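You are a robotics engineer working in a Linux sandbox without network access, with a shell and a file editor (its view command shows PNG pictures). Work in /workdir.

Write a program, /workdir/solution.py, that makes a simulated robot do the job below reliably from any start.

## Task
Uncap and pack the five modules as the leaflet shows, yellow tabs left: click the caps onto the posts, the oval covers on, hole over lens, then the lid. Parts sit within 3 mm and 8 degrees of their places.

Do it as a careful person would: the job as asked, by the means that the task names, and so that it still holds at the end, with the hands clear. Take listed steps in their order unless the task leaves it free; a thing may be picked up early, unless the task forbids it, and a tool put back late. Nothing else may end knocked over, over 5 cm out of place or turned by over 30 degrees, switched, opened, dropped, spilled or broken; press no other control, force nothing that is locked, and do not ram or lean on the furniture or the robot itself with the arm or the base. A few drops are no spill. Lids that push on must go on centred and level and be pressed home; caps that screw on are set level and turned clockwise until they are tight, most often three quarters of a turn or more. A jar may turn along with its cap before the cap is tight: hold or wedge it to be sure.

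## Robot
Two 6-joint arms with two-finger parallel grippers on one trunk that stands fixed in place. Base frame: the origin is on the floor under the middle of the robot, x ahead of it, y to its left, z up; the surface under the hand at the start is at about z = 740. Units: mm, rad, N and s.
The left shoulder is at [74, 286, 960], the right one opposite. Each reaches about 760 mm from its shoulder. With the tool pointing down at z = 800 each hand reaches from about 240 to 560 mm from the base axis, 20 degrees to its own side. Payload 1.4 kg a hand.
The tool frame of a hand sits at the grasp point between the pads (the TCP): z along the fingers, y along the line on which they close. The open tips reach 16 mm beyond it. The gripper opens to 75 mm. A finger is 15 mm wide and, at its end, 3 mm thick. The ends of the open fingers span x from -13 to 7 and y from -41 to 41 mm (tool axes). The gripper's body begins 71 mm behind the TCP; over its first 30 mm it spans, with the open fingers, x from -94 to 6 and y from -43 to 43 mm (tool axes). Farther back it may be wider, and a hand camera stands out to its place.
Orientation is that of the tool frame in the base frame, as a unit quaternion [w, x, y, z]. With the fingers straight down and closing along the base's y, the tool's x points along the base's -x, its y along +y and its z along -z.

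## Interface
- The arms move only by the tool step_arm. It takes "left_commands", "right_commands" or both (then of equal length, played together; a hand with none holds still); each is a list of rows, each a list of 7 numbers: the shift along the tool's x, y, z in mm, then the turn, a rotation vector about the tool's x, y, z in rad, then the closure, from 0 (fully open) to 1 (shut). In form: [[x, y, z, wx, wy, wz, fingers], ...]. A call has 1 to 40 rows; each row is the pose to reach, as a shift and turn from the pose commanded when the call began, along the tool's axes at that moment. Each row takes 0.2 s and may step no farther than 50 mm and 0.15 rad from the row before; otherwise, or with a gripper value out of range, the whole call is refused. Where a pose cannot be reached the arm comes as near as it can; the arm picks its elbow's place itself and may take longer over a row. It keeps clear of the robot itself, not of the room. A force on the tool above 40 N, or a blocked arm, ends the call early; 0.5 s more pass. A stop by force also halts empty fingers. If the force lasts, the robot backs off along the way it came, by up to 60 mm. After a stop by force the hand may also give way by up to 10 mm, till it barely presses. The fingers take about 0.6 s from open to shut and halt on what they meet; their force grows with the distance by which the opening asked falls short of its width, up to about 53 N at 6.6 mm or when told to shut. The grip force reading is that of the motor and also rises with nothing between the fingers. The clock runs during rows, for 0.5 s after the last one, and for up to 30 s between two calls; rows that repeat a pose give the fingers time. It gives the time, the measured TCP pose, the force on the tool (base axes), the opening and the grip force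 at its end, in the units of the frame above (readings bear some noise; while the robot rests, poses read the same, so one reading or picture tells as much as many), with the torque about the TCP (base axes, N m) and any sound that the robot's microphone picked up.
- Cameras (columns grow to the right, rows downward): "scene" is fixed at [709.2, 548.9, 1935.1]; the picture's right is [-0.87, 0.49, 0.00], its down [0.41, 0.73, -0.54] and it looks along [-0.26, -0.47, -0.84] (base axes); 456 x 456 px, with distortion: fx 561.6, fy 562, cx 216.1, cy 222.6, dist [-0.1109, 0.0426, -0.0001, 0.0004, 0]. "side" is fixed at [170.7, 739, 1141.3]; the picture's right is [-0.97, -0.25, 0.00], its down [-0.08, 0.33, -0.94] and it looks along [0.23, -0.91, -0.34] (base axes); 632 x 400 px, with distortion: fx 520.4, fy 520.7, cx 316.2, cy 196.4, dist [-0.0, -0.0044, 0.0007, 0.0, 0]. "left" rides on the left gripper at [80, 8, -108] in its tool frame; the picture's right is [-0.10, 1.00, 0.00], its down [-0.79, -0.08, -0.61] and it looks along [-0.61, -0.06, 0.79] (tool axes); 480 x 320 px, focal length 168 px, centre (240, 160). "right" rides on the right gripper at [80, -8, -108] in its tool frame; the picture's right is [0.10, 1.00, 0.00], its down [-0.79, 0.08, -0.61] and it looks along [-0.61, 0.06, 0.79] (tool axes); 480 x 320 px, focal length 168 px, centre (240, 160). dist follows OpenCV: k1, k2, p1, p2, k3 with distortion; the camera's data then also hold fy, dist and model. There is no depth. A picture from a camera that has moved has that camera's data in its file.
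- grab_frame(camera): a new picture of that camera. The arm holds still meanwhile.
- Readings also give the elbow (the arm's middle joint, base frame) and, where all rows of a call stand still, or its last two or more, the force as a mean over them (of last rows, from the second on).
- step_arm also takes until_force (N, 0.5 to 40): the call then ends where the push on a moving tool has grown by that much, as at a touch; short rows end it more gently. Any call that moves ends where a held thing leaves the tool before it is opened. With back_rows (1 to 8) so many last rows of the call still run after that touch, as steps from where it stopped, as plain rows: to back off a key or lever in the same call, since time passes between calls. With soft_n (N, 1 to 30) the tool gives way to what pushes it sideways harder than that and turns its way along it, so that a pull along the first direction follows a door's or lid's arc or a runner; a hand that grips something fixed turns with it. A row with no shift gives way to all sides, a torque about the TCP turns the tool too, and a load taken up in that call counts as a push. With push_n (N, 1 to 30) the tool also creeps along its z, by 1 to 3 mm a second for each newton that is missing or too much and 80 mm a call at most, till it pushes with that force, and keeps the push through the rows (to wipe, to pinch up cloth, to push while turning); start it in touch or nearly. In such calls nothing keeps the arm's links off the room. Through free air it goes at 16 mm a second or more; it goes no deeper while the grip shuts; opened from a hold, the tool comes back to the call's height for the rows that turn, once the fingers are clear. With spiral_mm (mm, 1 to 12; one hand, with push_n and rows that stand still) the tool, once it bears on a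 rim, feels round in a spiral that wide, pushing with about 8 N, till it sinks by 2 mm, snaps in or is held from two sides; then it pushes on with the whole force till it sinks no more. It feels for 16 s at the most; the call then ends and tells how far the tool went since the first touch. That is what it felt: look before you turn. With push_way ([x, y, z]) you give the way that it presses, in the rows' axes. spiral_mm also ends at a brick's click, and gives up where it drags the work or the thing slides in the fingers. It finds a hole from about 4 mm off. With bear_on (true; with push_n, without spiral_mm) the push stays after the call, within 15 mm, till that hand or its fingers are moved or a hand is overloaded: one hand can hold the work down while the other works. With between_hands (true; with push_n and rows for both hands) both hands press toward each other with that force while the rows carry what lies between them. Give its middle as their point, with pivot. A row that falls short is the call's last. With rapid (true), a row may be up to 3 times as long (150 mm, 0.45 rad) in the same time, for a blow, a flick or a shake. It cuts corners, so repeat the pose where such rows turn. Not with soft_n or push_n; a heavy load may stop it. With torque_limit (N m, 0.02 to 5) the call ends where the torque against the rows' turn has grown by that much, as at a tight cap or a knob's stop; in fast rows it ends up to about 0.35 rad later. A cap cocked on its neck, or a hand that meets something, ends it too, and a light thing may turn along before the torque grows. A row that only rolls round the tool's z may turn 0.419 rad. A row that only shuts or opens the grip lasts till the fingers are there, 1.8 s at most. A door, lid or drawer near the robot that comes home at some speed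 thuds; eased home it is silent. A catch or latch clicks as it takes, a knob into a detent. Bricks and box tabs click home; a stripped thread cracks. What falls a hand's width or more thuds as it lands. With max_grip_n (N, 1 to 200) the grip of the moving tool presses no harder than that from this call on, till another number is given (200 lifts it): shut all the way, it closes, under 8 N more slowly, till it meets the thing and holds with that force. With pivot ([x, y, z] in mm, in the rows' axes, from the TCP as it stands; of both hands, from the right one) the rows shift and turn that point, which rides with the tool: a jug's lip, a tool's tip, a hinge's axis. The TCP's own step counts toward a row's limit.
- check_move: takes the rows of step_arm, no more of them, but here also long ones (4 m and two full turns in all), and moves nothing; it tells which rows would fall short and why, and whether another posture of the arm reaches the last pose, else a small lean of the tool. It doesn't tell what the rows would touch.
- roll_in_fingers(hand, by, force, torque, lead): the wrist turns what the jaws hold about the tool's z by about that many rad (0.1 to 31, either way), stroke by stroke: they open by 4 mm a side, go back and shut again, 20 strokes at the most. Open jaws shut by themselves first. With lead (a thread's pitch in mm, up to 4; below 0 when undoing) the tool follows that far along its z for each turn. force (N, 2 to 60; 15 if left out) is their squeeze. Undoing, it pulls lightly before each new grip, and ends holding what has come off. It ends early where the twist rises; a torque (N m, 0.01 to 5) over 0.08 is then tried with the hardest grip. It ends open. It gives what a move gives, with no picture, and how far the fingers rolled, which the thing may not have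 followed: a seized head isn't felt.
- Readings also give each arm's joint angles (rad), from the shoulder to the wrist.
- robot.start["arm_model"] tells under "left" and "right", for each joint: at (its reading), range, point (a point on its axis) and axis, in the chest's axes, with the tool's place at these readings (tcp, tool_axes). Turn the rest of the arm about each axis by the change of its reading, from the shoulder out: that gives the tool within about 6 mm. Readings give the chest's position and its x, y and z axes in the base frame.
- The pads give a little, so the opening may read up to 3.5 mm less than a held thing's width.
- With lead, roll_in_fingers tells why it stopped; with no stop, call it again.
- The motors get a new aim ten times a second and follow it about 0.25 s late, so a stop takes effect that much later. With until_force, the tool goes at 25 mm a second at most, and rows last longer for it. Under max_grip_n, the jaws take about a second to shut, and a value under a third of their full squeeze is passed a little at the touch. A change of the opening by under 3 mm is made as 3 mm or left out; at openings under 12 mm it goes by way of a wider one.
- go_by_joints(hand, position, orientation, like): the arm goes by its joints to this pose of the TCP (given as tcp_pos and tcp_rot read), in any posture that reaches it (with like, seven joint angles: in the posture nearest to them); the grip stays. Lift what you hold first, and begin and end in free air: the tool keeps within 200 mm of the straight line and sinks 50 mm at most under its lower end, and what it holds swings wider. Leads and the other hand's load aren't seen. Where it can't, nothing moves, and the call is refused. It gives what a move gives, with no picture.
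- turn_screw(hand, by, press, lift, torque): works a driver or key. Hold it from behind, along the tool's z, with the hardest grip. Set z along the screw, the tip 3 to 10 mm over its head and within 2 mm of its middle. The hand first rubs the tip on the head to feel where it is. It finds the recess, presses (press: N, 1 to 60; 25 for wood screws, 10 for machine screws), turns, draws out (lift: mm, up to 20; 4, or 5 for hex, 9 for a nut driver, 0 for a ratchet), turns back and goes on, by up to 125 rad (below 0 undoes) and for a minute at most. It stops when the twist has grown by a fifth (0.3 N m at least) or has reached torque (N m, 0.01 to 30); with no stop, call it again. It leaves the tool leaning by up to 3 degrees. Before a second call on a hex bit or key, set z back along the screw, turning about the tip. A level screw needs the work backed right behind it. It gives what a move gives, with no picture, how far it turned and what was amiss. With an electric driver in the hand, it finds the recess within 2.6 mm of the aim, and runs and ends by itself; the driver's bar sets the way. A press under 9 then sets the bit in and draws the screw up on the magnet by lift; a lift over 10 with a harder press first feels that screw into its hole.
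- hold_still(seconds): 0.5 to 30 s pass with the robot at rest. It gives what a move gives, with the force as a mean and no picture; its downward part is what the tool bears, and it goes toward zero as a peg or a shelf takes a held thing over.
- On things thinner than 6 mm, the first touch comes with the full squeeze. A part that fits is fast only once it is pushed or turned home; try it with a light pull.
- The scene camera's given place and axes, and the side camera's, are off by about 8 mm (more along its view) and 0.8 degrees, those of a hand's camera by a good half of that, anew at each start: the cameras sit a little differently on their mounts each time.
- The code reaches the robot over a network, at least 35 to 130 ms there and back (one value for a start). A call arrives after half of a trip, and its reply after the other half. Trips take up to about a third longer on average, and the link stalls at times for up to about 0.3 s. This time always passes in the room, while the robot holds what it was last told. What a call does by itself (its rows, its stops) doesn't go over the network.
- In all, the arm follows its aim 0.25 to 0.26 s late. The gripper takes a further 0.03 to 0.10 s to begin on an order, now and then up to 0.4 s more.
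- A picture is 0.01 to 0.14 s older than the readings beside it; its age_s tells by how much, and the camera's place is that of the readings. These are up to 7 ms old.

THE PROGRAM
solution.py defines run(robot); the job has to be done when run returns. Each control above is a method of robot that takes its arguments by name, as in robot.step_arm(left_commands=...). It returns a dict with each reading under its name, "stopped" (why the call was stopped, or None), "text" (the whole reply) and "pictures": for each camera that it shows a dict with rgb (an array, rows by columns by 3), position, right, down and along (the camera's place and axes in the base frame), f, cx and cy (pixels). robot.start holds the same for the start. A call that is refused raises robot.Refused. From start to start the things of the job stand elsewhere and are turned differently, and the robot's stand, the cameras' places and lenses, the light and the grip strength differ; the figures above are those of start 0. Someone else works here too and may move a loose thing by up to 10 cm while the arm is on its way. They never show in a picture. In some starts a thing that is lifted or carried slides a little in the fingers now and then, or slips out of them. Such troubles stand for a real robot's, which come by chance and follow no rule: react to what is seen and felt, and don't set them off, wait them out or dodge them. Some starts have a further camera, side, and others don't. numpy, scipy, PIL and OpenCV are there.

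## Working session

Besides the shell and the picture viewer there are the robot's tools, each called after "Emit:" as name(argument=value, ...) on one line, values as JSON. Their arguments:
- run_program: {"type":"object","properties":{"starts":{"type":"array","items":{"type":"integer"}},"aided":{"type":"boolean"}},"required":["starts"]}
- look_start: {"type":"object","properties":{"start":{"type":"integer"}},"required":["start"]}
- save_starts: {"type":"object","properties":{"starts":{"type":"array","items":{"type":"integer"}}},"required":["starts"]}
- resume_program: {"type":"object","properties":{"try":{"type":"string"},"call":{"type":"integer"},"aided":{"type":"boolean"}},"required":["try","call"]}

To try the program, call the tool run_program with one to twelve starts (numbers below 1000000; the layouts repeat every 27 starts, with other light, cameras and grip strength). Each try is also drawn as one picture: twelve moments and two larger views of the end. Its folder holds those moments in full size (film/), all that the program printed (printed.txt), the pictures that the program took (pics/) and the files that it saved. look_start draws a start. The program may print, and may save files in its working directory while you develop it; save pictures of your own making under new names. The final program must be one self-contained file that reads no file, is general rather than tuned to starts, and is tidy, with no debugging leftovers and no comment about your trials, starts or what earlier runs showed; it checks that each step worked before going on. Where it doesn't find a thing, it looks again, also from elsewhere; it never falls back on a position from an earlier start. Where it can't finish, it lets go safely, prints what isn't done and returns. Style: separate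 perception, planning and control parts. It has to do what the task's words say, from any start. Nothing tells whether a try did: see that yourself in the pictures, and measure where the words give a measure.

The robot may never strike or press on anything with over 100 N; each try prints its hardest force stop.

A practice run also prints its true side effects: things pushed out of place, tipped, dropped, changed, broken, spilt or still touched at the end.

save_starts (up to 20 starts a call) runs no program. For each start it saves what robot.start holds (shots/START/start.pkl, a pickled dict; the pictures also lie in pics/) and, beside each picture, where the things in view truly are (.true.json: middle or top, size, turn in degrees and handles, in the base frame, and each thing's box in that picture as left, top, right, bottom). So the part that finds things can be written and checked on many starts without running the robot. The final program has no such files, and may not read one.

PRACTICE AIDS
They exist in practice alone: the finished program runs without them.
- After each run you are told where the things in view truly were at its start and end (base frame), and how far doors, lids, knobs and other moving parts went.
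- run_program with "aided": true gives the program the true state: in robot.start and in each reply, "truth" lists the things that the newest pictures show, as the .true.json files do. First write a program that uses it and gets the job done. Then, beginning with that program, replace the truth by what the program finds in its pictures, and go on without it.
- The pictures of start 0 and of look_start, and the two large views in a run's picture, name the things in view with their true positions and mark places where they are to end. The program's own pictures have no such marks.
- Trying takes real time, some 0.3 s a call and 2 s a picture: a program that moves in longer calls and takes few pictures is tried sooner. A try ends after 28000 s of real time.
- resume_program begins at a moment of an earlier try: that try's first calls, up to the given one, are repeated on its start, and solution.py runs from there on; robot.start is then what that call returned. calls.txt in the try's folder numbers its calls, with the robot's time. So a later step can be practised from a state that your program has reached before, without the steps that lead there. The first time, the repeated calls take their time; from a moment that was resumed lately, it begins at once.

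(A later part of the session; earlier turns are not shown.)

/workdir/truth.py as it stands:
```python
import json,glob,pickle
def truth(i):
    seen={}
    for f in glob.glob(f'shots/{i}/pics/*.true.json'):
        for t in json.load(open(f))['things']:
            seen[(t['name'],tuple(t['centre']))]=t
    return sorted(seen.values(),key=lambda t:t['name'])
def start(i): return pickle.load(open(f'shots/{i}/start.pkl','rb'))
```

```bash
cd /workdir; for s in 284 281 283; do echo == $s; sed -n '66,150p' runs/046_start$s/dev.txt | cut -c1-200 | head -90; done
```

```text
== 284
    DOWN blister [ 0.5 -0.6 -1.3  0.  -0.2  0.1] -0.9 0
checkpoint 84 cpu 55
    plate 362 0.96 [-0.28 -0.03  0.39]
    86 inspect True 750.0 blister [344.4 -20.3 750. ] yaw 90 err [-1.6 -0.3 -0. ] yaw 0.3 
checkpoint 86 cpu 55
  plan lid right cost 7.1 final False lean 23 askew -0 open 58.5 [ 275. -260.  740.]
    88 recognise lid [ 208.5 -299.   738.3] yaw 74  
    90 sight lid [ 209.2 -299.3  739.1] yaw 75  
    92 sight lid [ 209.1 -299.3  739.7] yaw 75  
    hovering [ 0.48 -0.43 10.51]
    arrived [ 0.67  1.63 -0.54]
    settled [ 0.67  1.63 -0.54]
    closed 49.5 expected 49.0
    in hand 1 [-0.36  0.14 -0.23] [-0.6   0.08 -0.18] askew -0.0
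    96 held lid [ 207.2 -299.3  761.2] yaw 74  
  deliver lid 0 cost 0.2 False
    stands [0.47 0.86 3.49]
    107 recognise lid [ 275.4 -258.8  738.2] yaw -90  
checkpoint 107 cpu 69
  plan lid right cost 0.1 final True lean 8 askew 0 open 60.8 [344.45 -20.28 755.48]
    110 recognise lid [ 275.8 -258.1  740.1] yaw -90  
    112 sight lid [ 276.4 -258.7  740.4] yaw -90  
    114 sight lid [ 276.3 -259.1  740.6] yaw -90  
    hovering [ 2.75  1.06 19.82]
    arrived [ 2.6   0.91 -0.8 ]
    settled [ 1.01  0.38 -1.18]
    closed 48.8 expected 50.8
    in hand 1 [ 0.02 -0.07 -0.24] [-0.17  0.4  -0.86] askew -0.0
    119 held lid [ 271.3 -260.2  762.5] yaw -90  
  deliver lid 0 cost 0.0 True
    gauge -0.5 0.162 0.094 0.47
    gauged [-0.6  -0.04  2.08 -0.41  0.7   0.2 ]
    hovers [-0.24 -0.09  8.43  0.15  0.14  0.06]
checkpoint 129 cpu 74
    plate 170 0.94 [-0.11  0.56  0.32]
    133 inspect True 755.8 lid [345.5 -17.7 754.6] yaw -92  
checkpoint 133 cpu 74
    plate 139 0.90 [-1.48 -1.41 -0.22]
    push 6 [-4.3  4.5  7.3] [344.   -20.72 789.39] 0.0
    push 10 [-3.9  4.7 11.7] [343.96 -20.77 788.55] 0.0
    push 15 [-2.6  1.  16.4] [343.58 -20.82 788.08] 0.0
    push 19 [-3.1  0.8 21.2] [343.39 -20.62 787.4 ] 0.0
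checkpoint 143 cpu 75
    plate 159 0.94 [0.89 0.93 0.19]
    push 3 [ 1.8 -2.4  7.7] [344.46 -21.63 789.57] 0.0
    push 6 [ 1.5 -1.1  9.8] [344.44 -21.6  789.49] 0.0
    push 3 [ 1.4  0.6 11.2] [343.9  -22.68 789.36] 0.0
    push 6 [ 0.6  4.6 10.5] [343.72 -23.32 789.27] 0.0
    push 7 [ 1.9 -0.8  9.3] [343.34 -21.95 789.35] 0.0
    push 14 [-0.1 -5.3  8.3] [342.    -8.82 788.43] 0.0
    push 4 [ 0.3 -2.9  7.9] [341.35  -9.05 788.16] 0.0
    push 8 [1.6 0.5 7.8] [340.92 -12.58 787.44] 0.0
    push 4 [ 2.3 -1.8 12.1] [340.8  -12.59 786.58] 0.0
    push 7 [-0.2  0.9 16. ] [340.6  -12.66 786.36] 0.0
    push 10 [-0.3  1.6 18.7] [340.38 -12.85 785.77] 0.0
    push 13 [ 0.1 -0.4 21.4] [340.24 -12.67 785.23] 0.0
checkpoint 160 cpu 75
    push 3 [0.4 0.1 5.9] [345.55 -20.76 787.78] 0.0
    push 6 [-1.2  0.2  7.6] [345.31 -20.46 787.37] 0.0
    push 3 [ 0.8 -4.   9.4] [345.14 -19.02 787.44] 0.0
    push 6 [ 0.8 -6.4  9.8] [345.25 -17.62 787.24] 0.0
    push 7 [-0.9  0.9 11.1] [345.63 -19.89 786.79] 0.0
    push 14 [-2.   7.8  8.2] [343.66 -23.44 786.93] 0.0
    push 4 [1.  0.  9.5] [343.56 -23.35 786.85] 0.0
    push 8 [ 1.  -1.8  8.7] [344.1  -20.95 787.08] 0.0
    push 4 [ 0.2 -1.9 11.5] [344.08 -20.87 786.75] 0.0
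    push 7 [ 1.7 -2.1 15.2] [344.02 -20.78 786.37] 0.0
    push 10 [ 0.2 -0.7 17.6] [343.97 -20.84 785.83] 0.0
    push 13 [ 0.6 -0.6 21. ] [343.85 -20.83 785.47] 0.0
TROUBLE the lid does not click home
checkpoint 177 cpu 76
  plan lid left cost 0.1 final True lean 8 askew -0 open 60.8 [344.45 -20.28 755.48]
    179 recognise lid [344.5 -20.9 757.6] yaw -90  
    181 sight lid [340.2 -21.9 753.6] yaw -90  
    183 sight lid [342.  -20.7 754.4] yaw -90  
    hovering [-1.69 -1.2  15.48]
    arrived [ 1.75 -1.73 -0.59]
    settled [-0.7  -0.08 -0.34]
    closed 48.8 expected 51.1
    in hand 4 [-0.21  1.85  3.1 ] [-0.17  1.08  0.67] askew 0.0
    189 held lid [346.3 -23.7 767.3] yaw -90  
  deliver lid 0 cost 0.0 True
    gauge 2.0 0.091 0.067 0.26
    gauge 5.0 0.084 0.077 0.26
    gauge 2.0 0.071 0.041 0.20
== 281
checkpoint 100 cpu 55
    plate 120 0.96 [0.25 0.13 0.05]
    in hand 1 [-0.03  0.    0.02] [-0.04  0.1  -0.03] askew -0.0
    102 held blister [394.2  28.8 750.8] yaw 90 err [ 0.2 -0.1 -1.2] yaw -0.0 
    DIP blister [0. 0.] calls 29 [-1.3  1.  -4.2  0.6  1.  -0.1] -2.6 
    push 4 [2.2 2.8 0.3] [395.25  29.28 770.73] 43.6
    plate 122 0.96 [-0.02 -0.06  0.13]
    in hand 1 [ 0.01 -0.01 -0.08] [ 0.01 -0.13 -0.04] askew -0.0
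    106 held blister [395.2  30.6 748.8] yaw 90 err [ 0.2 -0.4 -1.2] yaw 0.1 
    DOWN blister [ 0.5 -0.  -1.2 -0.1 -0.3  0. ] -0.7 0
checkpoint 108 cpu 56
    plate 354 0.94 [0.26 0.27 0.63]
    110 inspect True 750.0 blister [395.1  30.2 750. ] yaw 90 err [ 0.1 -0.8 -0. ] yaw 0.0 
checkpoint 110 cpu 56
  plan lid right cost 0.8 final True lean 8 askew -0 open 55.8 [395.05  30.21 755.49]
    113 recognise lid [ 252.9 -242.3  738.7] yaw 79  
    115 sight lid [ 253.3 -242.8  739.2] yaw 79  
    117 sight lid [ 253.7 -242.8  739.5] yaw 79  
    hovering [ 0.17  0.42 20.81]
    arrived [-0.29  0.18  0.49]
    settled [-0.29  0.18  0.49]
    closed 48.8 expected 49.6
    in hand 1 [ 0.26  0.01 -0.  ] [ 0.01  0.06 -0.19] askew -0.0
    121 held lid [ 252.8 -243.1  760.7] yaw 79  
  deliver lid 0 cost 0.0 True
    gauge 0.5 0.142 0.078 0.65
    gauged [ 0.56 -0.21  1.92 -0.11 -0.57  0.  ]
    hovers [ 0.17 -0.04  7.58  0.02  0.25 -0.18]
checkpoint 130 cpu 60
    plate 163 0.93 [-0.37  0.19  0.1 ]
    134 inspect True 757.8 lid [395.2  34.2 755.6] yaw 91  
checkpoint 134 cpu 60
    push 6 [ 0.9 -0.2  2. ] [396.04  28.63 789.44] 0.0
    push 10 [ 0.1 -1.2 10.9] [395.12  29.64 787.31] 0.0
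    push 15 [-0.6 -0.2 17.1] [394.46  30.28 785.94] 0.0
    push 19 [-2.5  0.3 20.4] [394.07  30.28 784.89] 0.0
checkpoint 146 cpu 61
    push 3 [ 0.2 -0.1  6.4] [395.98  28.89 787.97] 0.0
    push 6 [-0.5 -0.9  8.2] [395.52  28.87 787.54] 0.0
    push 3 [ 1.6 -4.5 10.1] [394.77  30.3  787.25] 0.0
    push 6 [-0.4 -6.7 11.2] [394.6   31.68 786.96] 0.0
    push 7 [-1.7  2.2 10.4] [395.49  29.97 786.81] 0.0
    push 14 [-0.4  5.8 10.9] [395.86  26.78 787.15] 0.0
    push 4 [ 0.2  2.3 10. ] [395.63  26.56 787.07] 0.0
    push 8 [ 0.4 -1.8 10.2] [395.46  28.48 786.86] 0.0
    push 4 [ 0.7 -2.2 12.4] [395.15  28.24 786.74] 0.0
    push 7 [ 0.7 -2.3 15.5] [394.54  28.44 786.  ] 0.0
    push 10 [ 1.2 -2.6 18.2] [394.17  28.83 785.49] 0.0
    push 13 [-1.  -0.8 19.8] [393.76  29.09 784.61] 0.0
checkpoint 163 cpu 61
    push 3 [ 0.8 -1.3  5.5] [395.73  29.19 788.53] 0.0
    push 6 [ 1.3 -1.2  9.2] [395.33  28.98 787.73] 0.0
    push 3 [0.2 0.9 9.5] [395.31  28.01 787.49] 0.0
    push 6 [-0.8  5.5  9.9] [395.45  26.77 787.47] 0.0
    push 7 [ 0.2 -1.   9.5] [394.91  28.01 787.45] 0.0
    push 14 [ 0.  -5.5  6.7] [392.93  46.1  787.09] 0.0
    push 4 [-0.9  0.   7.1] [392.37  48.75 786.9 ] 0.0
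    push 8 [-1.2  2.3  8.2] [393.08  47.3  786.7 ] 0.0
    push 4 [ 2.1  0.4 11.5] [393.02  46.64 786.6 ] 0.0
    push 7 [ 0.   0.5 14.7] [392.32  46.62 785.6 ] 0.0
    push 10 [-0.4  1.6 17.7] [391.9   46.56 784.93] 0.0
    push 13 [ 0.9  0.1 20.6] [391.7   46.28 784.49] 0.0
TROUBLE the lid does not click home
checkpoint 180 cpu 62
  plan lid left cost 0.1 final True lean 8 askew 0 open 60.8 [395.05  30.21 755.49]
    182 recognise lid [394.5  28.9 754.4] yaw 89  
    184 sight lid [391.6  29.  754.1] yaw 90  
    186 sight lid [391.9  29.6 755. ] yaw 90  
    hovering [ 1.14 -1.2  19.12]
    arrived [ 0.55 -0.13  0.22]
    settled [ 0.55 -0.13  0.22]
    closed 48.8 expected 49.4
    in hand 1 [-2.31 -0.02  1.95] [-0.11  5.52  0.14] askew 0.0
    190 held lid [392.5  28.4 774.9] yaw 90  
  deliver lid 0 cost 0.0 True
    gauge 0.0 0.159 0.107 0.54
    gauged [ 0.16 -0.01 -0.36  0.    0.69 -0.19]
    hovers [ 0.37  0.36  8.59  0.08 -0.29 -0.15]
checkpoint 203 cpu 65
    plate 154 0.88 [ 0.27 -0.42  0.53]
    208 inspect True 756.4 lid [394.2  27.5 754.9] yaw 90  
checkpoint 208 cpu 66
    push 6 [ 0.3 -0.5  6.9] [395.8   29.41 788.  ] 0.0
    push 10 [ 1.3 -1.6 12.8] [394.95  28.88 786.71] 0.0
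    push 15 [-0.8 -0.1 16.7] [394.27  29.14 785.85] 0.0
== 283
    DOWN blister [-0.  -0.5 -1.  -0.1 -0.4 -0.1] -0.4 0
checkpoint 85 cpu 59
    plate 365 0.97 [-0.2   0.39  0.57]
    88 inspect True 750.0 blister [446.5  30.6 750. ] yaw 90 err [ 0.5  0.6 -0. ] yaw 0.1 
checkpoint 88 cpu 59
  plan lid right cost 0.2 final True lean 15 askew -0 open 60.8 [446.5   30.64 755.49]
    91 recognise lid [ 316.5 -229.1  738.8] yaw 85  
  plan lid right cost 0.2 final True lean 15 askew -0 open 60.8 [446.5   30.64 755.49]
    93 recognise lid [ 316.6 -217.3  740.2] yaw 85  
  plan lid right cost 0.2 final True lean 15 askew -0 open 60.8 [446.5   30.64 755.49]
    95 recognise lid [ 316.1 -228.6  739.1] yaw 85  
  plan lid right cost 0.2 final True lean 15 askew -0 open 60.8 [446.5   30.64 755.49]
    97 recognise lid [ 317.3 -217.5  740.6] yaw 85  
TROUBLE the lid does not show clearly
checkpoint 97 cpu 63
  plan lid right cost 0.2 final True lean 15 askew -0 open 60.8 [446.5   30.64 755.49]
    99 recognise lid [ 315.7 -228.5  739.1] yaw 85  
  plan lid right cost 0.2 final True lean 15 askew -0 open 60.8 [446.5   30.64 755.49]
    101 recognise lid [ 316.7 -217.5  741.3] yaw 85  
  plan lid right cost 0.2 final True lean 15 askew -0 open 60.8 [446.5   30.64 755.49]
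    103 recognise lid [ 316.1 -228.7  739.3] yaw 85  
  plan lid right cost 0.2 final True lean 15 askew -0 open 60.8 [446.5   30.64 755.49]
    105 recognise lid [ 317.3 -217.3  740.9] yaw 85  
TROUBLE the lid does not show clearly
checkpoint 105 cpu 66
  plan lid right cost 0.2 final True lean 15 askew -0 open 60.8 [446.5   30.64 755.49]
    107 recognise lid [ 315.9 -229.5  740. ] yaw 85  
  plan lid right cost 0.2 final True lean 15 askew -0 open 60.8 [446.5   30.64 755.49]
    109 recognise lid [ 317.2 -216.   740.3] yaw 85  
  plan lid right cost 0.2 final True lean 15 askew -0 open 60.8 [446.5   30.64 755.49]
    111 recognise lid [ 316.5 -228.3  738.8] yaw 85  
  plan lid right cost 0.2 final True lean 15 askew -0 open 60.8 [446.5   30.64 755.49]
    113 recognise lid [ 317.2 -217.6  741.1] yaw 85  
TROUBLE the lid does not show clearly
checkpoint 113 cpu 70
```

```bash
cd /workdir; cat lidv.py; cat lib.py
```

```text
from lib import *
import sys
ims=[];lab=[]
for run in sys.argv[1:]:
    ns=[int(l.split()[0]) for l in open(f'runs/{run}/dev.txt') if 'inspect' in l and ' lid ' in l]
    F=loadfits(run)
    for n in ns[-2:]:
        f=[f for f in F if f['n']==n and f['by']=='refine'][-1]; sh=f.shot()
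        ims.append(crop(sh,sh.project(apply(f['pose'],[0,0,10])),(90,32),4,[],1.)); lab.append('%s %d'%(run[9:],n))
mont(ims,2,'v/a.png',lab)
import glob,pickle
for _f in sorted(glob.glob('/workdir/src/[a-y]_*.py')): exec(compile(open(_f).read(),_f,'exec'))
np.set_printoptions(precision=2,suppress=True,linewidth=170)
from truth import *; from mont import mont
class _Pic(dict):
    def __getitem__(s,k):
        v=dict.__getitem__(s,k)
        return cv2.imdecode(np.frombuffer(v,np.uint8),1) if isinstance(v,bytes) else v
def _load(run,name):
    p=sorted(glob.glob(f'/workdir/runs/{run}/{name}.pk?')+glob.glob(f'/workdir/runs/{run}*/{name}.pk?'),key=len)[0]; f=open(p,'rb')
    if p.endswith('l'): return pickle.load(f)
    out=[]
    try:
        while 1: out.append(pickle.load(f))
    except (EOFError,pickle.UnpicklingError): return out
def loadlog(run):
    L=_load(run,'log')
    for e in L:
        if e['reply'].get('pictures'): e['reply']['pictures']={k:_Pic(p) for k,p in e['reply']['pictures'].items()}
    return L
def logshot(e):
    (side,pic),=e['reply']['pictures'].items()
    if side not in e['arms']: return Shot(pic)
    a=e['arms'][side]; return Shot(pic,a['tool']@a['mount']).masked([apply(a['tool'],h) for h in gripper_hulls(a['width'])])
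def crop(shot,centre,half=40,s=5,shapes=(),gamma=1.0):
    c=np.round(centre).astype(int); hx,hy=(half,half) if np.isscalar(half) else half
    im=cv2.getRectSubPix(shot.rgb,(2*hx+1,2*hy+1),(float(c[0]),float(c[1])))
    im=cv2.resize(255*(im/255)**gamma,None,fx=s,fy=s,interpolation=cv2.INTER_CUBIC).clip(0,255).astype(np.uint8)[...,::-1].copy()
    for k,(shape,T) in enumerate(shapes):
        P,t,_,_=shape.edges(apply(inverse(T),shot.eye)); uv=shot.edge_pixels(T,P,t)[0]
        for u in uv[shot.sees(uv)]: cv2.circle(im,tuple((((u-c+[hx,hy]+.5)*s-.5)*16).clip(-1e5,1e5).astype(int)),16,[(0,255,0),(255,0,255),(255,255,0)][k%3],-1,cv2.LINE_AA,4)
    return im
def shape_ba(make,p,ps,views,iters=4,reach=(3,2,1.5,1.5),faint=5,verbose=True):
    """views: list of [shot,pose,spread,expected]"""
    p=np.array(p,float); p0=p.copy(); ps=np.array(ps,float)
    for it in range(iters):
        sh0=make(p); shs=[make(p+1e-3*np.eye(len(p))[k]) for k in range(len(p))]
        H=np.diag(1/ps**2); g=(p-p0)/ps**2; allr=[]; shares=[]
        for v in views:
            shot,T,sp,ex=v[:4]; f=fit_shape(shot,sh0,T,sp,ex,reaches=(reach[min(it,len(reach)-1)],1.5),faintest=faint); v[1]=T=f.pose; shares.append(f.share)
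            eye=apply(inverse(T),shot.eye); P,t,ch,po=sh0.edges(eye); uv,n,_=shot.edge_pixels(T,P,t); seen=shot.sees(uv)
            off=np.zeros(len(uv)); h=np.zeros(len(uv))
            for k in np.unique(ch[seen]):
                m=seen&(ch==k); off[m],h[m]=find_edges(shot.channels[k],uv[m],n[m],reach[min(it,len(reach)-1)],po[m])
            w=(h>faint)*np.minimum(1,h/(3*faint))/(1+(off/.8)**2)**2/.4**2
            Js=[]
            for s in shs:
                Q=s.edges(eye)[0]; d=((shot.project(apply(T,Q))-uv)*n).sum(1)/1e-3 if len(Q)==len(P) else np.zeros(len(P)); Js.append(np.where(abs(d)<20,d,0))
            Js=np.array(Js).T
            Jp=np.array([((shot.project(apply(T@step_pose(1e-4*e),P))-uv)*n).sum(1)/1e-4 for e in np.eye(6)]).T
            A=Jp.T@(Jp*w[:,None])+np.diag(1/np.square(sp)); B=Js.T@(Jp*w[:,None]); gp=Jp.T@(w*-off)+pose_step(inverse(ex)@T)/np.square(sp)
            H=H+Js.T@(Js*w[:,None])-B@np.linalg.solve(A,B.T); g=g+Js.T@(w*-off)-B@np.linalg.solve(A,gp); allr.append(off[h>faint])
        p=p-np.linalg.solve(H,g)
        if verbose and it in(0,iters-1): print(it,p,'mad %.2f share %.2f'%(1.48*np.median(abs(np.concatenate(allr))),np.mean(shares)))
    if verbose: print('  sd',np.sqrt(np.diag(np.linalg.inv(H))))
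    return p
def show_views(views,shape,n=24,half=30,s=4,cols=6,gamma=.6,out='v/a.png',step=1):
    mont([crop(v[0],v[0].project(apply(v[1],shape.corners.mean(0))),half,s,[(shape,v[1])],gamma) for v in views[::step][:n]],cols,out)
def last_pics(run,n=6,cols=2,s=1.5,skip=0,box=None,gamma=1.,out='v/a.png'):
    P=[e for e in loadlog(run) if e['name']=='grab_frame']; P=P[len(P)-n-skip:len(P)-skip]; ims=[]
    for e in P:
        (k,p),=e['reply']['pictures'].items(); im=p['rgb'][...,::-1]
        if box and k in('left','right'): im=im[box[1]:box[3],box[0]:box[2]]; f=s
        else: f=s*((box[2]-box[0]) if box else 480)/im.shape[1]
        ims.append(cv2.resize((255*(im/255.)**gamma).astype(np.uint8),None,fx=f,fy=f,interpolation=cv2.INTER_CUBIC))
    mont(ims,cols,out,['%d %s'%(e['n'],e['args']['camera']) for e in P])
def hand_shots(run,skip=16):
    return [(e,logshot(e)) for e in [e for e in loadlog(run) if e['name']=='grab_frame' and e['args']['camera'] in('left','right')][skip:]]
def tpose(t): return flat_pose(*t['centre'][:2],t['foot_top_z'][0],t['yaw']*DEG)
def vis(sh,shape,T):
    P=shape.edges(apply(inverse(T),sh.eye))[0]; W=apply(T,P); return (sh.sees(sh.project(W))&(apply(inverse(sh.camera),W)[:,2]>30)).mean()
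import sys as _s, types as _t
_m=_t.ModuleType('sol'); _s.modules['sol']=_m
def _kind(name): return next(v for v in globals().values() if isinstance(v, Kind) and v.name == name)
for _k,_v in list(globals().items()):
    if isinstance(_v,type) or _k=='_kind': setattr(_m,_k,_v)
def loadfits(run):
    Lg={e['n']:e for e in loadlog(run)}; F=_load(run,'fits')
    class D(dict):
        def shot(s):
            e=Lg[s['n']]; (k,p),=e['reply']['pictures'].items(); sh=Shot(p,s['camera']); sh.hidden=np.unpackbits(s['hidden'])[:sh.hidden.size].reshape(sh.hidden.shape); return sh
        def truth(s): return Lg[s['n']]['reply'].get('truth',[])
    return [D(f) for f in F if f['n'] in Lg and Lg[f['n']]['name']=='grab_frame']
def show_fits(F,half=30,s=5,cols=6,gamma=.6,start=False):
    ims=[]
    for f in F:
        sh=f.shot(); ims.append(crop(sh,sh.project(apply(f['pose'],f['shape'].corners.mean(0))),half,s,[(f['shape'],f['pose'])]+([(f['shape'],f['start'])] if start else []),gamma))
    mont(ims,cols,'v/a.png',['%d %.2f %d'%(f['n'],f['share'],f['matched']) for f in F])
def ck(run,n):
    return pickle.load(open(glob.glob(f'/workdir/runs/{run}*/ck{n}.pkl')[0],'rb'))[0]
def dbg(*a): print(*a)
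def show(*a): pass
def checkpoint(*a,**k): pass
```

```bash
cd /workdir; for s in 281; do echo == $s; sed -n '150,240p' runs/046_start$s/dev.txt | cut -c1-200 ; done; for s in 277 280; do echo == $s; tail -22 runs/046_start$s/dev.txt | cut -c1-200; done; echo; tail -14 runs/045_start11/dev.txt; python lidv.py 046_start284 046_start281 046_start277 046_start294 046_start280
```

```text
== 281
    push 15 [-0.8 -0.1 16.7] [394.27  29.14 785.85] 0.0
    push 19 [ 1.7  0.1 21.1] [392.92  29.29 784.35] 0.0
checkpoint 218 cpu 66
    push 3 [ 1.7 -0.4  5.9] [395.01  29.37 788.48] 0.0
    push 6 [0.9 0.8 8.7] [394.24  29.29 787.3 ] 0.0
    push 3 [ 1.3 -3.8  9.7] [393.94  30.49 787.31] 0.0
    push 6 [ 1.1 -4.7  8.6] [393.62  32.63 787.04] 0.0
    push 7 [-0.5  0.9  9.9] [394.24  30.41 787.08] 0.0
    push 14 [-0.7  7.8  9.3] [394.81  27.13 787.18] 0.0
    push 4 [ 0.6  4.7 10.1] [394.72  27.23 787.19] 0.0
    push 8 [ 0.8 -0.4  9.7] [393.74  28.26 787.2 ] 0.0
    push 4 [ 1.8 -1.5 11.8] [393.41  28.61 786.78] 0.0
    push 7 [ 1.2 -0.2 15.9] [392.92  28.74 786.22] 0.0
    push 10 [ 1.4 -1.5 18.2] [392.46  29.12 785.41] 0.0
    push 13 [ 1.2 -0.5 20.4] [390.62  29.96 783.75] 0.0
checkpoint 235 cpu 66
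    push 3 [ 0.1 -0.4  4.1] [395.52  29.66 788.44] 0.0
    push 6 [0.3 0.  8.9] [395.12  29.36 787.83] 0.0
    push 3 [-1.1  3.1  9.3] [395.24  28.18 787.71] 0.0
    push 6 [0.6 5.  9. ] [395.39  27.15 787.7 ] 0.0
    push 7 [-0.2 -0.9 10.1] [394.69  28.69 787.47] 0.0
    push 14 [ 0.9 -5.1  7.5] [394.12  43.2  787.1 ] 0.0
    push 4 [-1.6  0.4  8. ] [393.5   45.96 786.89] 0.0
    push 8 [-1.1  2.4  8.8] [394.14  44.33 786.79] 0.0
    push 4 [-1.7  3.  11.8] [393.86  44.15 786.38] 0.0
    push 7 [-0.6  1.  13.8] [393.35  43.72 785.78] 0.0
    push 10 [ 0.2  0.8 17.7] [393.12  43.59 785.37] 0.0
    push 13 [-0.2  1.4 21.4] [392.72  43.56 784.62] 0.0
TROUBLE the lid does not click home
checkpoint 252 cpu 67
  plan lid left cost 0.1 final True lean 8 askew 0 open 60.8 [395.05  30.21 755.49]
    254 recognise lid [394.1  29.5 754.4] yaw 90  
    258 sight lid [390.9  28.3 752.6] yaw 90  
    hovering [-0.19  0.25 18.9 ]
    arrived [ 1.42 -0.32  0.96]
    settled [ 1.42 -0.32  0.96]
    closed 48.8 expected 49.1
    in hand 1 [0.08 0.05 0.5 ] [0.11 3.37 0.23] askew 0.0
    263 held lid [394.   29.5 775.7] yaw 90  
  deliver lid 0 cost 0.0 True
    gauge -1.5 0.141 0.109 0.43
    gauged [-0.72 -0.06  0.45 -0.15  0.42 -0.2 ]
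    hovers [-0.25  0.08  8.93  0.05  0.38 -0.23]
checkpoint 276 cpu 71
    plate 157 0.88 [ 0.13 -0.33  0.36]
    281 inspect True 757.2 lid [394.1  28.1 754.7] yaw 90  
checkpoint 281 cpu 71
    push 6 [0.8 0.7 8. ] [395.97  30.53 787.88] 0.0
    push 10 [ 0.8 -1.1 12.6] [395.26  29.81 786.72] 0.0
    push 15 [-0.1  0.  16.9] [394.63  30.03 785.75] 0.0
    push 19 [ 0.3 -1.7 20.7] [393.18  30.21 784.52] 0.0
checkpoint 291 cpu 71
    push 3 [1.  0.5 4.9] [395.5   30.42 788.51] 0.0
    push 6 [ 0.6 -1.1  7.3] [395.35  30.21 787.73] 0.0
    push 3 [ 0.3 -2.2  9.2] [394.59  31.83 787.43] 0.0
    push 6 [-0.3 -3.2  8.7] [394.35  33.13 787.06] 0.0
    push 7 [-0.4  1.7  9.2] [395.07  30.91 786.87] 0.0
    push 14 [0.5 7.1 8.9] [395.37  27.31 786.75] 0.0
    push 4 [-0.6  4.6  9.7] [395.14  27.55 786.86] 0.0
    push 8 [ 1.2 -1.5 11.3] [394.5   28.22 786.87] 0.0
    push 4 [ 0.8 -0.8 12.8] [394.1   28.58 786.61] 0.0
    push 7 [ 0.7 -0.2 14.5] [393.8   28.7  785.88] 0.0
    push 10 [ 1.7 -1.5 19. ] [393.19  29.34 785.19] 0.0
    push 13 [ 0.3 -0.5 20.6] [392.56  29.61 784.52] 0.0
checkpoint 308 cpu 72
    push 3 [1.6 0.  5.6] [395.02  29.13 788.74] 0.0
    push 6 [ 1.3 -0.2  9.4] [394.74  29.05 787.59] 0.0
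    push 3 [-0.1  1.7 10.7] [394.8   27.89 787.54] 0.0
    push 6 [-0.6  7.2 10.6] [395.12  27.33 787.63] 0.0
    push 7 [ 1.  -2.1 10.5] [394.23  28.34 787.36] 0.0
    push 14 [-0.4 -3.7  9. ] [392.54  40.16 787.16] 0.0
    push 4 [ 0.4 -2.1  9.3] [391.52  42.81 787.07] 0.0
    push 8 [-1.7  0.9  9.5] [392.4   41.43 786.97] 0.0
    push 4 [-0.6  1.6 12.2] [392.19  41.09 786.32] 0.0
    push 7 [ 1.3  1.2 15.1] [391.73  40.9  785.79] 0.0
    push 10 [ 1.8 -0.9 18.3] [391.48  40.75 785.14] 0.0
    push 13 [ 0.7  0.3 21.2] [390.7   40.96 784.53] 0.0
TROUBLE the lid does not click home
checkpoint 325 cpu 72
== 277
  deliver lid 0 cost 0.0 True
    gauge -12.0 0.190 0.139 0.66
    gauged [-12.12   0.02  -0.98  -0.05   0.19  -0.03]
    hovers [ 0.06  0.24  9.18 -0.1  -0.18  0.05]
checkpoint 174 cpu 75
    plate 167 0.92 [0.32 0.28 0.1 ]
    178 inspect True 759.0 lid [346.5 -69.  756.8] yaw 90  
checkpoint 178 cpu 75
    push 6 [-0.1 -1.1 11.3] [342.98 -69.18 792.62] 0.0
    push 10 [-1.6  0.3 14.6] [342.05 -69.04 791.08] 0.0
    push 15 [-2.9  0.9 20.4] [341.3  -68.95 789.95] 0.0
    push 19 [-2.  -0.3 22.9] [339.8 -68.1 788.1] 0.0
checkpoint 190 cpu 76
    push 3 [-0.1 -0.6  7.1] [344.89 -70.16 793.83] 0.0
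    push 6 [-0.4 -1.7 11.8] [344.5  -70.45 792.6 ] 0.0
   # 196 step_arm None ['heard: snap']
    push 3 [ 0.2 -3.9 10.5] [342.81 -65.13 790.53] 0.0
    push 7 [ 0.3 -1.  12.4] [343.21 -68.91 790.47] 0.0
    push 14 [-0.2  7.7  8.4] [342.89 -71.63 790.6 ] 0.0
    push 4 [-0.3  4.3  9.6] [342.15 -71.14 790.5 ] 0.0
    push 8 [-0.1  0.3  9.3] [341.57 -68.96 790.45] 0.0
checkpoint 202 cpu 76
== 280
    88 recognise lid [ 353.9 -345.   740.6] yaw 111  
    90 sight lid [ 354.2 -344.8  740.5] yaw 111  
    92 sight lid [ 354.3 -344.4  740.9] yaw 111  
    hovering [-0.76 -0.68 19.25]
    arrived [-0.58 -0.8   0.  ]
    settled [-0.58 -0.8   0.  ]
    closed 48.8 expected 49.7
    in hand 1 [ 0.26 -0.02 -0.69] [0.13 0.67 0.24] askew 0.0
    96 held lid [ 353.6 -343.8  763. ] yaw 111  
  deliver lid 0 cost 0.0 True
    gauge -1.5 0.198 0.103 0.50
    gauged [-1.66 -0.07  0.04  0.21  0.49 -0.03]
    hovers [ 0.33  0.2   7.59  0.23 -0.19 -0.14]
checkpoint 106 cpu 62
    plate 167 0.89 [0.09 0.13 0.13]
    110 inspect True 755.6 lid [448.9 -67.3 755.4] yaw -91  
checkpoint 110 cpu 62
    push 6 [ 0.8 -0.4  8.8] [445.65 -71.45 792.21] 0.0
    push 10 [ 0.3 -0.6 14.5] [445.67 -71.53 791.49] 0.0
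   # 116 step_arm None ['heard: snap']
    push 15 [-0.5 -0.3 19.3] [445.34 -72.58 789.54] 0.0
checkpoint 118 cpu 63

    plate 163 0.90 [ 1.45 -1.19 -0.03]
    plate 170 0.93 [ 0.09 -0.11 -0.  ]
    hovers [-0.22 -0.44  7.53 -0.05  0.53 -0.14]
checkpoint 1468 cpu 169
    plate 226 0.87 [-0.2   0.77  0.56]
    1472 inspect True 757.8 lid [396.3  30.  755.7] yaw 89  
checkpoint 1472 cpu 169
    plate 193 0.95 [-0.28  0.4  -0.33]
    push 8 [-1.2 -1.9 13. ] [393.88  29.64 791.46] 0.0
    push 14 [-2.  -3.  18.6] [393.08  29.51 790.11] 0.0
    push 21 [-0.8 -3.1 24.6] [391.22  30.99 787.96] 0.0
    push 26 [ 0.2 -4.7 27.5] [391.04  30.88 787.57] 0.0
   # 1484 step_arm None ['heard: snap']
checkpoint 1484 cpu 170
```

View /workdir/v/a.png

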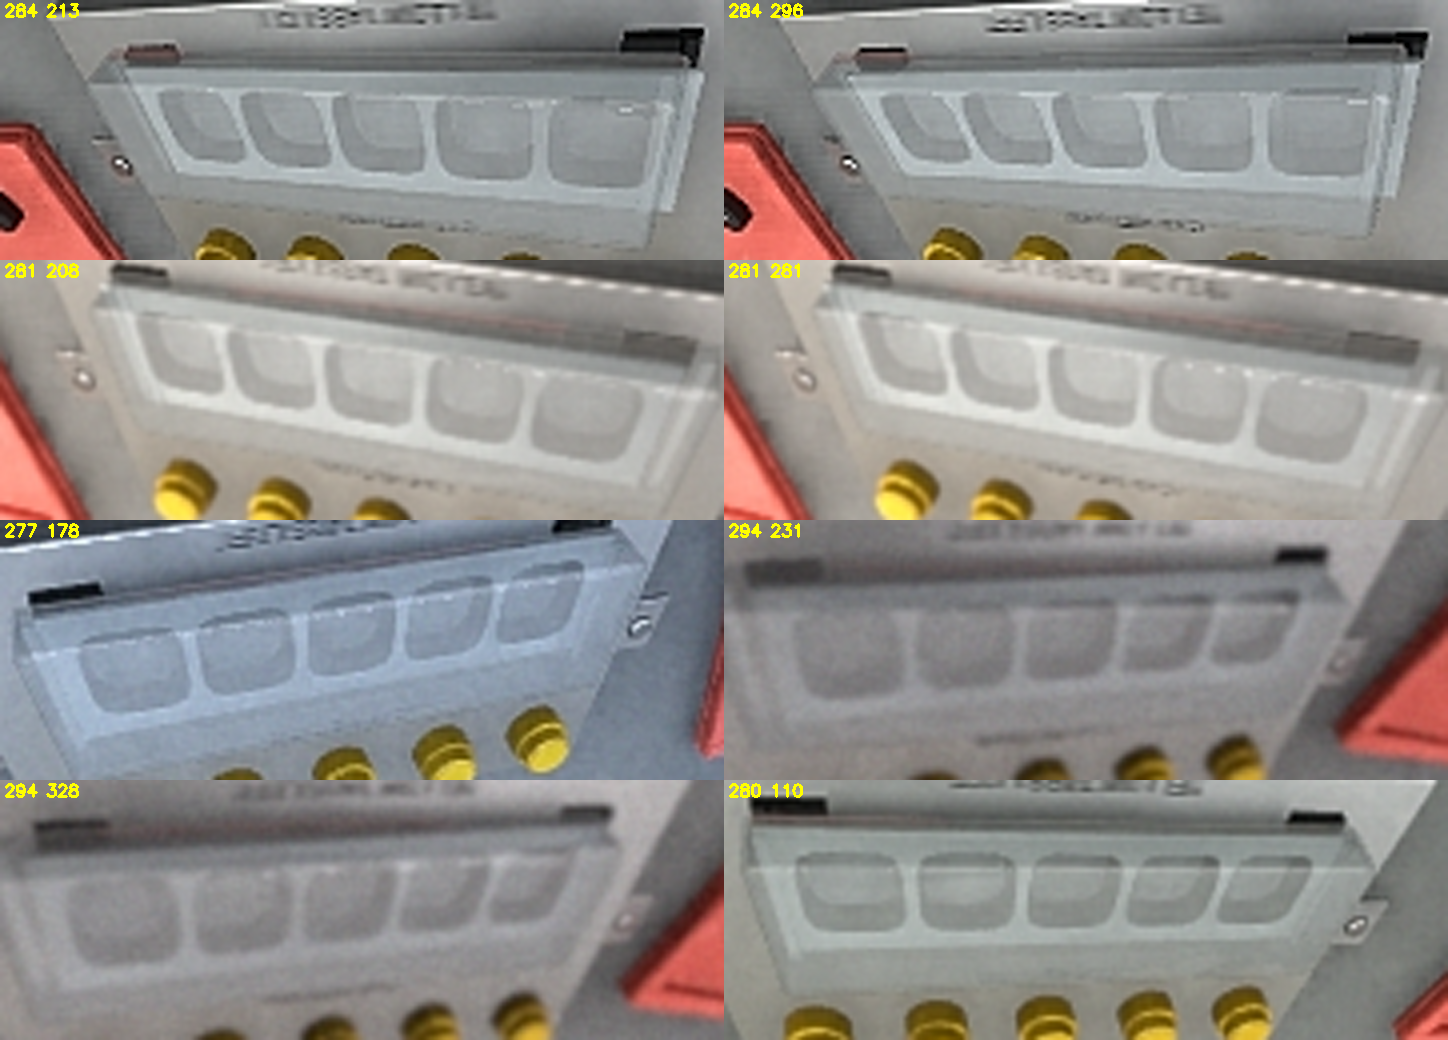

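```bash
cd /workdir; for r in runs/04[3-6]_start*; do if grep -q "inspect.* lid " $r/dev.txt; then echo == $r; awk '/hovers/{f=1} f' $r/dev.txt | grep -v plate | head -14 | cut -c1-150; fi; done 2>/dev/null | head -190
```

```text
== runs/043_start7
    hovers [-0.28  0.04  6.86  0.41  0.47 -0.12]
checkpoint 1036 cpu 125
    1041 inspect True 760.2 lid [344.1 -70.  757.5] yaw 90  
checkpoint 1041 cpu 125
    push 8 [-0.4 -1.1  9.9] [344.74 -72.03 790.93] 0.0
    push 14 [-1.7 -2.  17. ] [343.79 -71.99 788.88] 0.0
    push 21 [ 0.4 -2.6 24.1] [341.86 -69.84 785.99] 0.0
    push 26 [-1.3 -0.7 26.7] [340.1  -68.34 780.44] 0.0
   # 1053 step_arm None ['heard: snap']
    1057 inspect True 760.1 lid [343.8 -69.4 757.4] yaw 90  
checkpoint 1057 cpu 126
== runs/044_start10
    hovers [-0.27 -0.13  8.8   0.12  0.45  0.12]
checkpoint 1245 cpu 183
    1249 inspect True 758.7 lid [444.5 -69.9 756.8] yaw -90  
checkpoint 1249 cpu 183
   # 1253 step_arm None ['heard: snap']
    push 8 [-0.7 -1.2 12.9] [444.09 -71.97 790.85] 0.0
checkpoint 1255 cpu 184
== runs/044_start13
    hovers [-0.09 -0.39  8.67  0.21  0.35 -0.09]
checkpoint 1676 cpu 191
    1681 inspect True 755.9 lid [447.1  34.4 755. ] yaw 91  
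checkpoint 1681 cpu 191
    push 8 [ 0.7 -2.8 12.3] [443.26  31.64 791.3 ] 0.0
   # 1688 step_arm None ['heard: snap']
    push 14 [ 1.1 -0.8 18.1] [442.19  31.89 788.63] 0.0
checkpoint 1690 cpu 192
== runs/044_start20
    hovers [-0.02 -0.26  9.65  0.15 -0.37 -0.08]
checkpoint 1292 cpu 164
    1296 inspect True 757.6 lid [396.   28.  755.5] yaw 89  
checkpoint 1296 cpu 164
    push 8 [-2.2  2.1 11.1] [394.21  27.1  792.61] 0.0
    push 14 [-4.1  1.9 18.4] [393.36  26.89 791.23] 0.0
    push 21 [-3.4  0.9 24.5] [393.45  26.82 790.5 ] 0.0
    push 26 [-1.1  1.  25.9] [392.95  26.96 789.76] 0.0
   # 1308 step_arm None ['heard: snap']
checkpoint 1308 cpu 165
== runs/044_start9
    hovers [-0.09  0.5   8.37  0.55 -0.54  0.08]
checkpoint 1449 cpu 172
    1454 inspect True 758.3 lid [394.2  83.1 756.4] yaw 89  
checkpoint 1454 cpu 173
    push 8 [ 0.5 -0.6 11.6] [392.65  80.18 792.74] 0.0
   # 1462 step_arm None ['heard: snap']
    push 14 [-0.3 -0.4 18.5] [391.97  80.07 790.67] 0.0
checkpoint 1464 cpu 173
== runs/045_start0
    hovers [-0.28  0.41  9.22  0.16  0.05 -0.04]
checkpoint 1410 cpu 191
    1415 inspect True 756.5 lid [ 396.4 -116.2  756.3] yaw -90  
checkpoint 1415 cpu 192
    push 8 [-1.6 -0.4 11.6] [ 395.36 -120.53  793.36] 0.0
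   # 1420 step_arm None ['heard: snap']
    push 14 [-0.3  0.6 18.9] [ 395.04 -121.33  792.03] 0.0
checkpoint 1422 cpu 192
== runs/045_start1
    hovers [-0.   -0.25  7.61  0.14  0.04  0.04]
checkpoint 1359 cpu 194
    1364 inspect True 755.8 lid [ 398.5 -116.9  753.9] yaw -91  
checkpoint 1364 cpu 194
    push 8 [ 1.3  0.6 12.8] [ 393.15 -119.81  791.2 ] 0.0
   # 1369 step_arm None ['heard: snap']
    push 14 [ 0.1 -0.3 17.7] [ 392.8  -120.43  789.6 ] 0.0
checkpoint 1371 cpu 194
== runs/045_start11
    hovers [-0.22 -0.44  7.53 -0.05  0.53 -0.14]
checkpoint 1468 cpu 169
    1472 inspect True 757.8 lid [396.3  30.  755.7] yaw 89  
checkpoint 1472 cpu 169
    push 8 [-1.2 -1.9 13. ] [393.88  29.64 791.46] 0.0
    push 14 [-2.  -3.  18.6] [393.08  29.51 790.11] 0.0
    push 21 [-0.8 -3.1 24.6] [391.22  30.99 787.96] 0.0
    push 26 [ 0.2 -4.7 27.5] [391.04  30.88 787.57] 0.0
   # 1484 step_arm None ['heard: snap']
checkpoint 1484 cpu 170
== runs/045_start12
    hovers [ 0.18 -0.08  9.14  0.33  0.01 -0.06]
checkpoint 979 cpu 130
    983 inspect True 758.0 lid [396.   78.9 757.1] yaw 91  
checkpoint 983 cpu 130
    push 8 [-1.7  0.8 11.9] [393.26  81.04 792.67] 0.0
    push 14 [-2.1  1.3 19.3] [392.58  80.63 792.07] 0.0
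    push 21 [-1.4  0.2 25.1] [390.55  81.83 790.58] 0.0
    push 26 [-1.1  0.3 28.3] [389.73  82.52 789.46] 0.0
   # 993 step_arm None ['heard: snap']
checkpoint 993 cpu 130
== runs/045_start14
    hovers [-0.05  0.27  7.97  0.21 -0.16 -0.03]
checkpoint 1161 cpu 177
    1165 inspect True 757.6 lid [344.7 -19.9 757.3] yaw 90  
checkpoint 1165 cpu 177
    push 8 [ 0.  -0.9 12.5] [343.67 -20.64 792.54] 0.0
   # 1173 step_arm None ['heard: snap']
    push 14 [ 0.5 -0.4 18.3] [343.15 -20.48 790.84] 0.0
checkpoint 1175 cpu 178
== runs/045_start16
    hovers [ 0.09 -0.21  9.13 -0.12  0.14  0.25]
checkpoint 1102 cpu 149
    1107 inspect True 756.8 lid [395.8 -16.7 756.3] yaw 90  
checkpoint 1107 cpu 149
   # 1114 step_arm None ['heard: snap']
    push 8 [-0.5 -1.6 13.4] [391.99 -17.34 790.95] 0.0
checkpoint 1116 cpu 150
== runs/045_start2
    hovers [-1.77  0.78  8.69  0.62  1.06  0.16]
checkpoint 1352 cpu 185
    1357 inspect True 757.1 lid [394.6 -17.6 756.6] yaw -90  
checkpoint 1357 cpu 185
    push 8 [-1.  -0.5 10.1] [391.33 -20.36 791.59] 0.0
   # 1363 step_arm None ['heard: snap']
    push 14 [-0.4 -1.  16.7] [390.88 -19.94 789.18] 0.0
checkpoint 1365 cpu 186
== runs/046_start277
    hovers [ 0.06  0.24  9.18 -0.1  -0.18  0.05]
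checkpoint 174 cpu 75
    178 inspect True 759.0 lid [346.5 -69.  756.8] yaw 90  
checkpoint 178 cpu 75
    push 6 [-0.1 -1.1 11.3] [342.98 -69.18 792.62] 0.0
    push 10 [-1.6  0.3 14.6] [342.05 -69.04 791.08] 0.0
    push 15 [-2.9  0.9 20.4] [341.3  -68.95 789.95] 0.0
    push 19 [-2.  -0.3 22.9] [339.8 -68.1 788.1] 0.0
checkpoint 190 cpu 76
    push 3 [-0.1 -0.6  7.1] [344.89 -70.16 793.83] 0.0
    push 6 [-0.4 -1.7 11.8] [344.5  -70.45 792.6 ] 0.0
   # 196 step_arm None ['heard: snap']
    push 3 [ 0.2 -3.9 10.5] [342.81 -65.13 790.53] 0.0
    push 7 [ 0.3 -1.  12.4] [343.21 -68.91 790.47] 0.0
== runs/046_start280
    hovers [ 0.33  0.2   7.59  0.23 -0.19 -0.14]
checkpoint 106 cpu 62
    110 inspect True 755.6 lid [448.9 -67.3 755.4] yaw -91  
checkpoint 110 cpu 62
    push 6 [ 0.8 -0.4  8.8] [445.65 -71.45 792.21] 0.0
    push 10 [ 0.3 -0.6 14.5] [445.67 -71.53 791.49] 0.0
   # 116 step_arm None ['heard: snap']
    push 15 [-0.5 -0.3 19.3] [445.34 -72.58 789.54] 0.0
checkpoint 118 cpu 63
== runs/046_start281
    hovers [ 0.17 -0.04  7.58  0.02  0.25 -0.18]
checkpoint 130 cpu 60
    134 inspect True 757.8 lid [395.2  34.2 755.6] yaw 91  
checkpoint 134 cpu 60
    push 6 [ 0.9 -0.2  2. ] [396.04  28.63 789.44] 0.0
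    push 10 [ 0.1 -1.2 10.9] [395.12  29.64 787.31] 0.0
    push 15 [-0.6 -0.2 17.1] [394.46  30.28 785.94] 0.0
    push 19 [-2.5  0.3 20.4] [394.07  30.28 784.89] 0.0
checkpoint 146 cpu 61
    push 3 [ 0.2 -0.1  6.4] [395.98  28.89 787.97] 0.0
    push 6 [-0.5 -0.9  8.2] [395.52  28.87 787.54] 0.0
    push 3 [ 1.6 -4.5 10.1] [394.77  30.3  787.25] 0.0
    push 6 [-0.4 -6.7 11.2] [394.6   31.68 786.96] 0.0
    push 7 [-1.7  2.2 10.4] [395.49  29.97 786.81] 0.0
== runs/046_start284
    hovers [-0.24 -0.09  8.43  0.15  0.14  0.06]
checkpoint 129 cpu 74
    133 inspect True 755.8 lid [345.5 -17.7 754.6] yaw -92  
checkpoint 133 cpu 74
    push 6 [-4.3  4.5  7.3] [344.   -20.72 789.39] 0.0
    push 10 [-3.9  4.7 11.7] [343.96 -20.77 788.55] 0.0
    push 15 [-2.6  1.  16.4] [343.58 -20.82 788.08] 0.0
    push 19 [-3.1  0.8 21.2] [343.39 -20.62 787.4 ] 0.0
checkpoint 143 cpu 75
    push 3 [ 1.8 -2.4  7.7] [344.46 -21.63 789.57] 0.0
    push 6 [ 1.5 -1.1  9.8] [344.44 -21.6  789.49] 0.0
    push 3 [ 1.4  0.6 11.2] [343.9  -22.68 789.36] 0.0
    push 6 [ 0.6  4.6 10.5] [343.72 -23.32 789.27] 0.0
    push 7 [ 1.9 -0.8  9.3] [343.34 -21.95 789.35] 0.0
== runs/046_start294
    hovers [-0.05  0.26  8.62 -0.2  -0.26  0.11]
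checkpoint 227 cpu 103
    231 inspect True 754.3 lid [346.1 -16.1 754.2] yaw -91  
checkpoint 231 cpu 103
    push 6 [-0.1 -2.5  9.9] [344.07 -19.59 790.01] 0.0
    push 10 [-0.4 -3.  14.7] [343.89 -19.36 789.  ] 0.0
    push 15 [ 0.5 -2.7 19.7] [343.39 -19.29 788.  ] 0.0
    push 19 [-0.2 -3.2 23.1] [342.46 -18.08 786.53] 0.0
checkpoint 242 cpu 104
    push 3 [-0.7 -3.2  8.7] [345.08 -19.62 790.43] 0.0
    push 6 [ 0.4 -0.9 10.5] [344.99 -19.5  790.02] 0.0
    push 3 [ 0.8  0.3 11.5] [345.04 -20.38 789.8 ] 0.0
    push 6 [-1.7  4.1 10.7] [344.48 -21.49 789.66] 0.0
    push 7 [ 1.5 -3.4 10.3] [344.84 -19.77 789.84] 0.0
```

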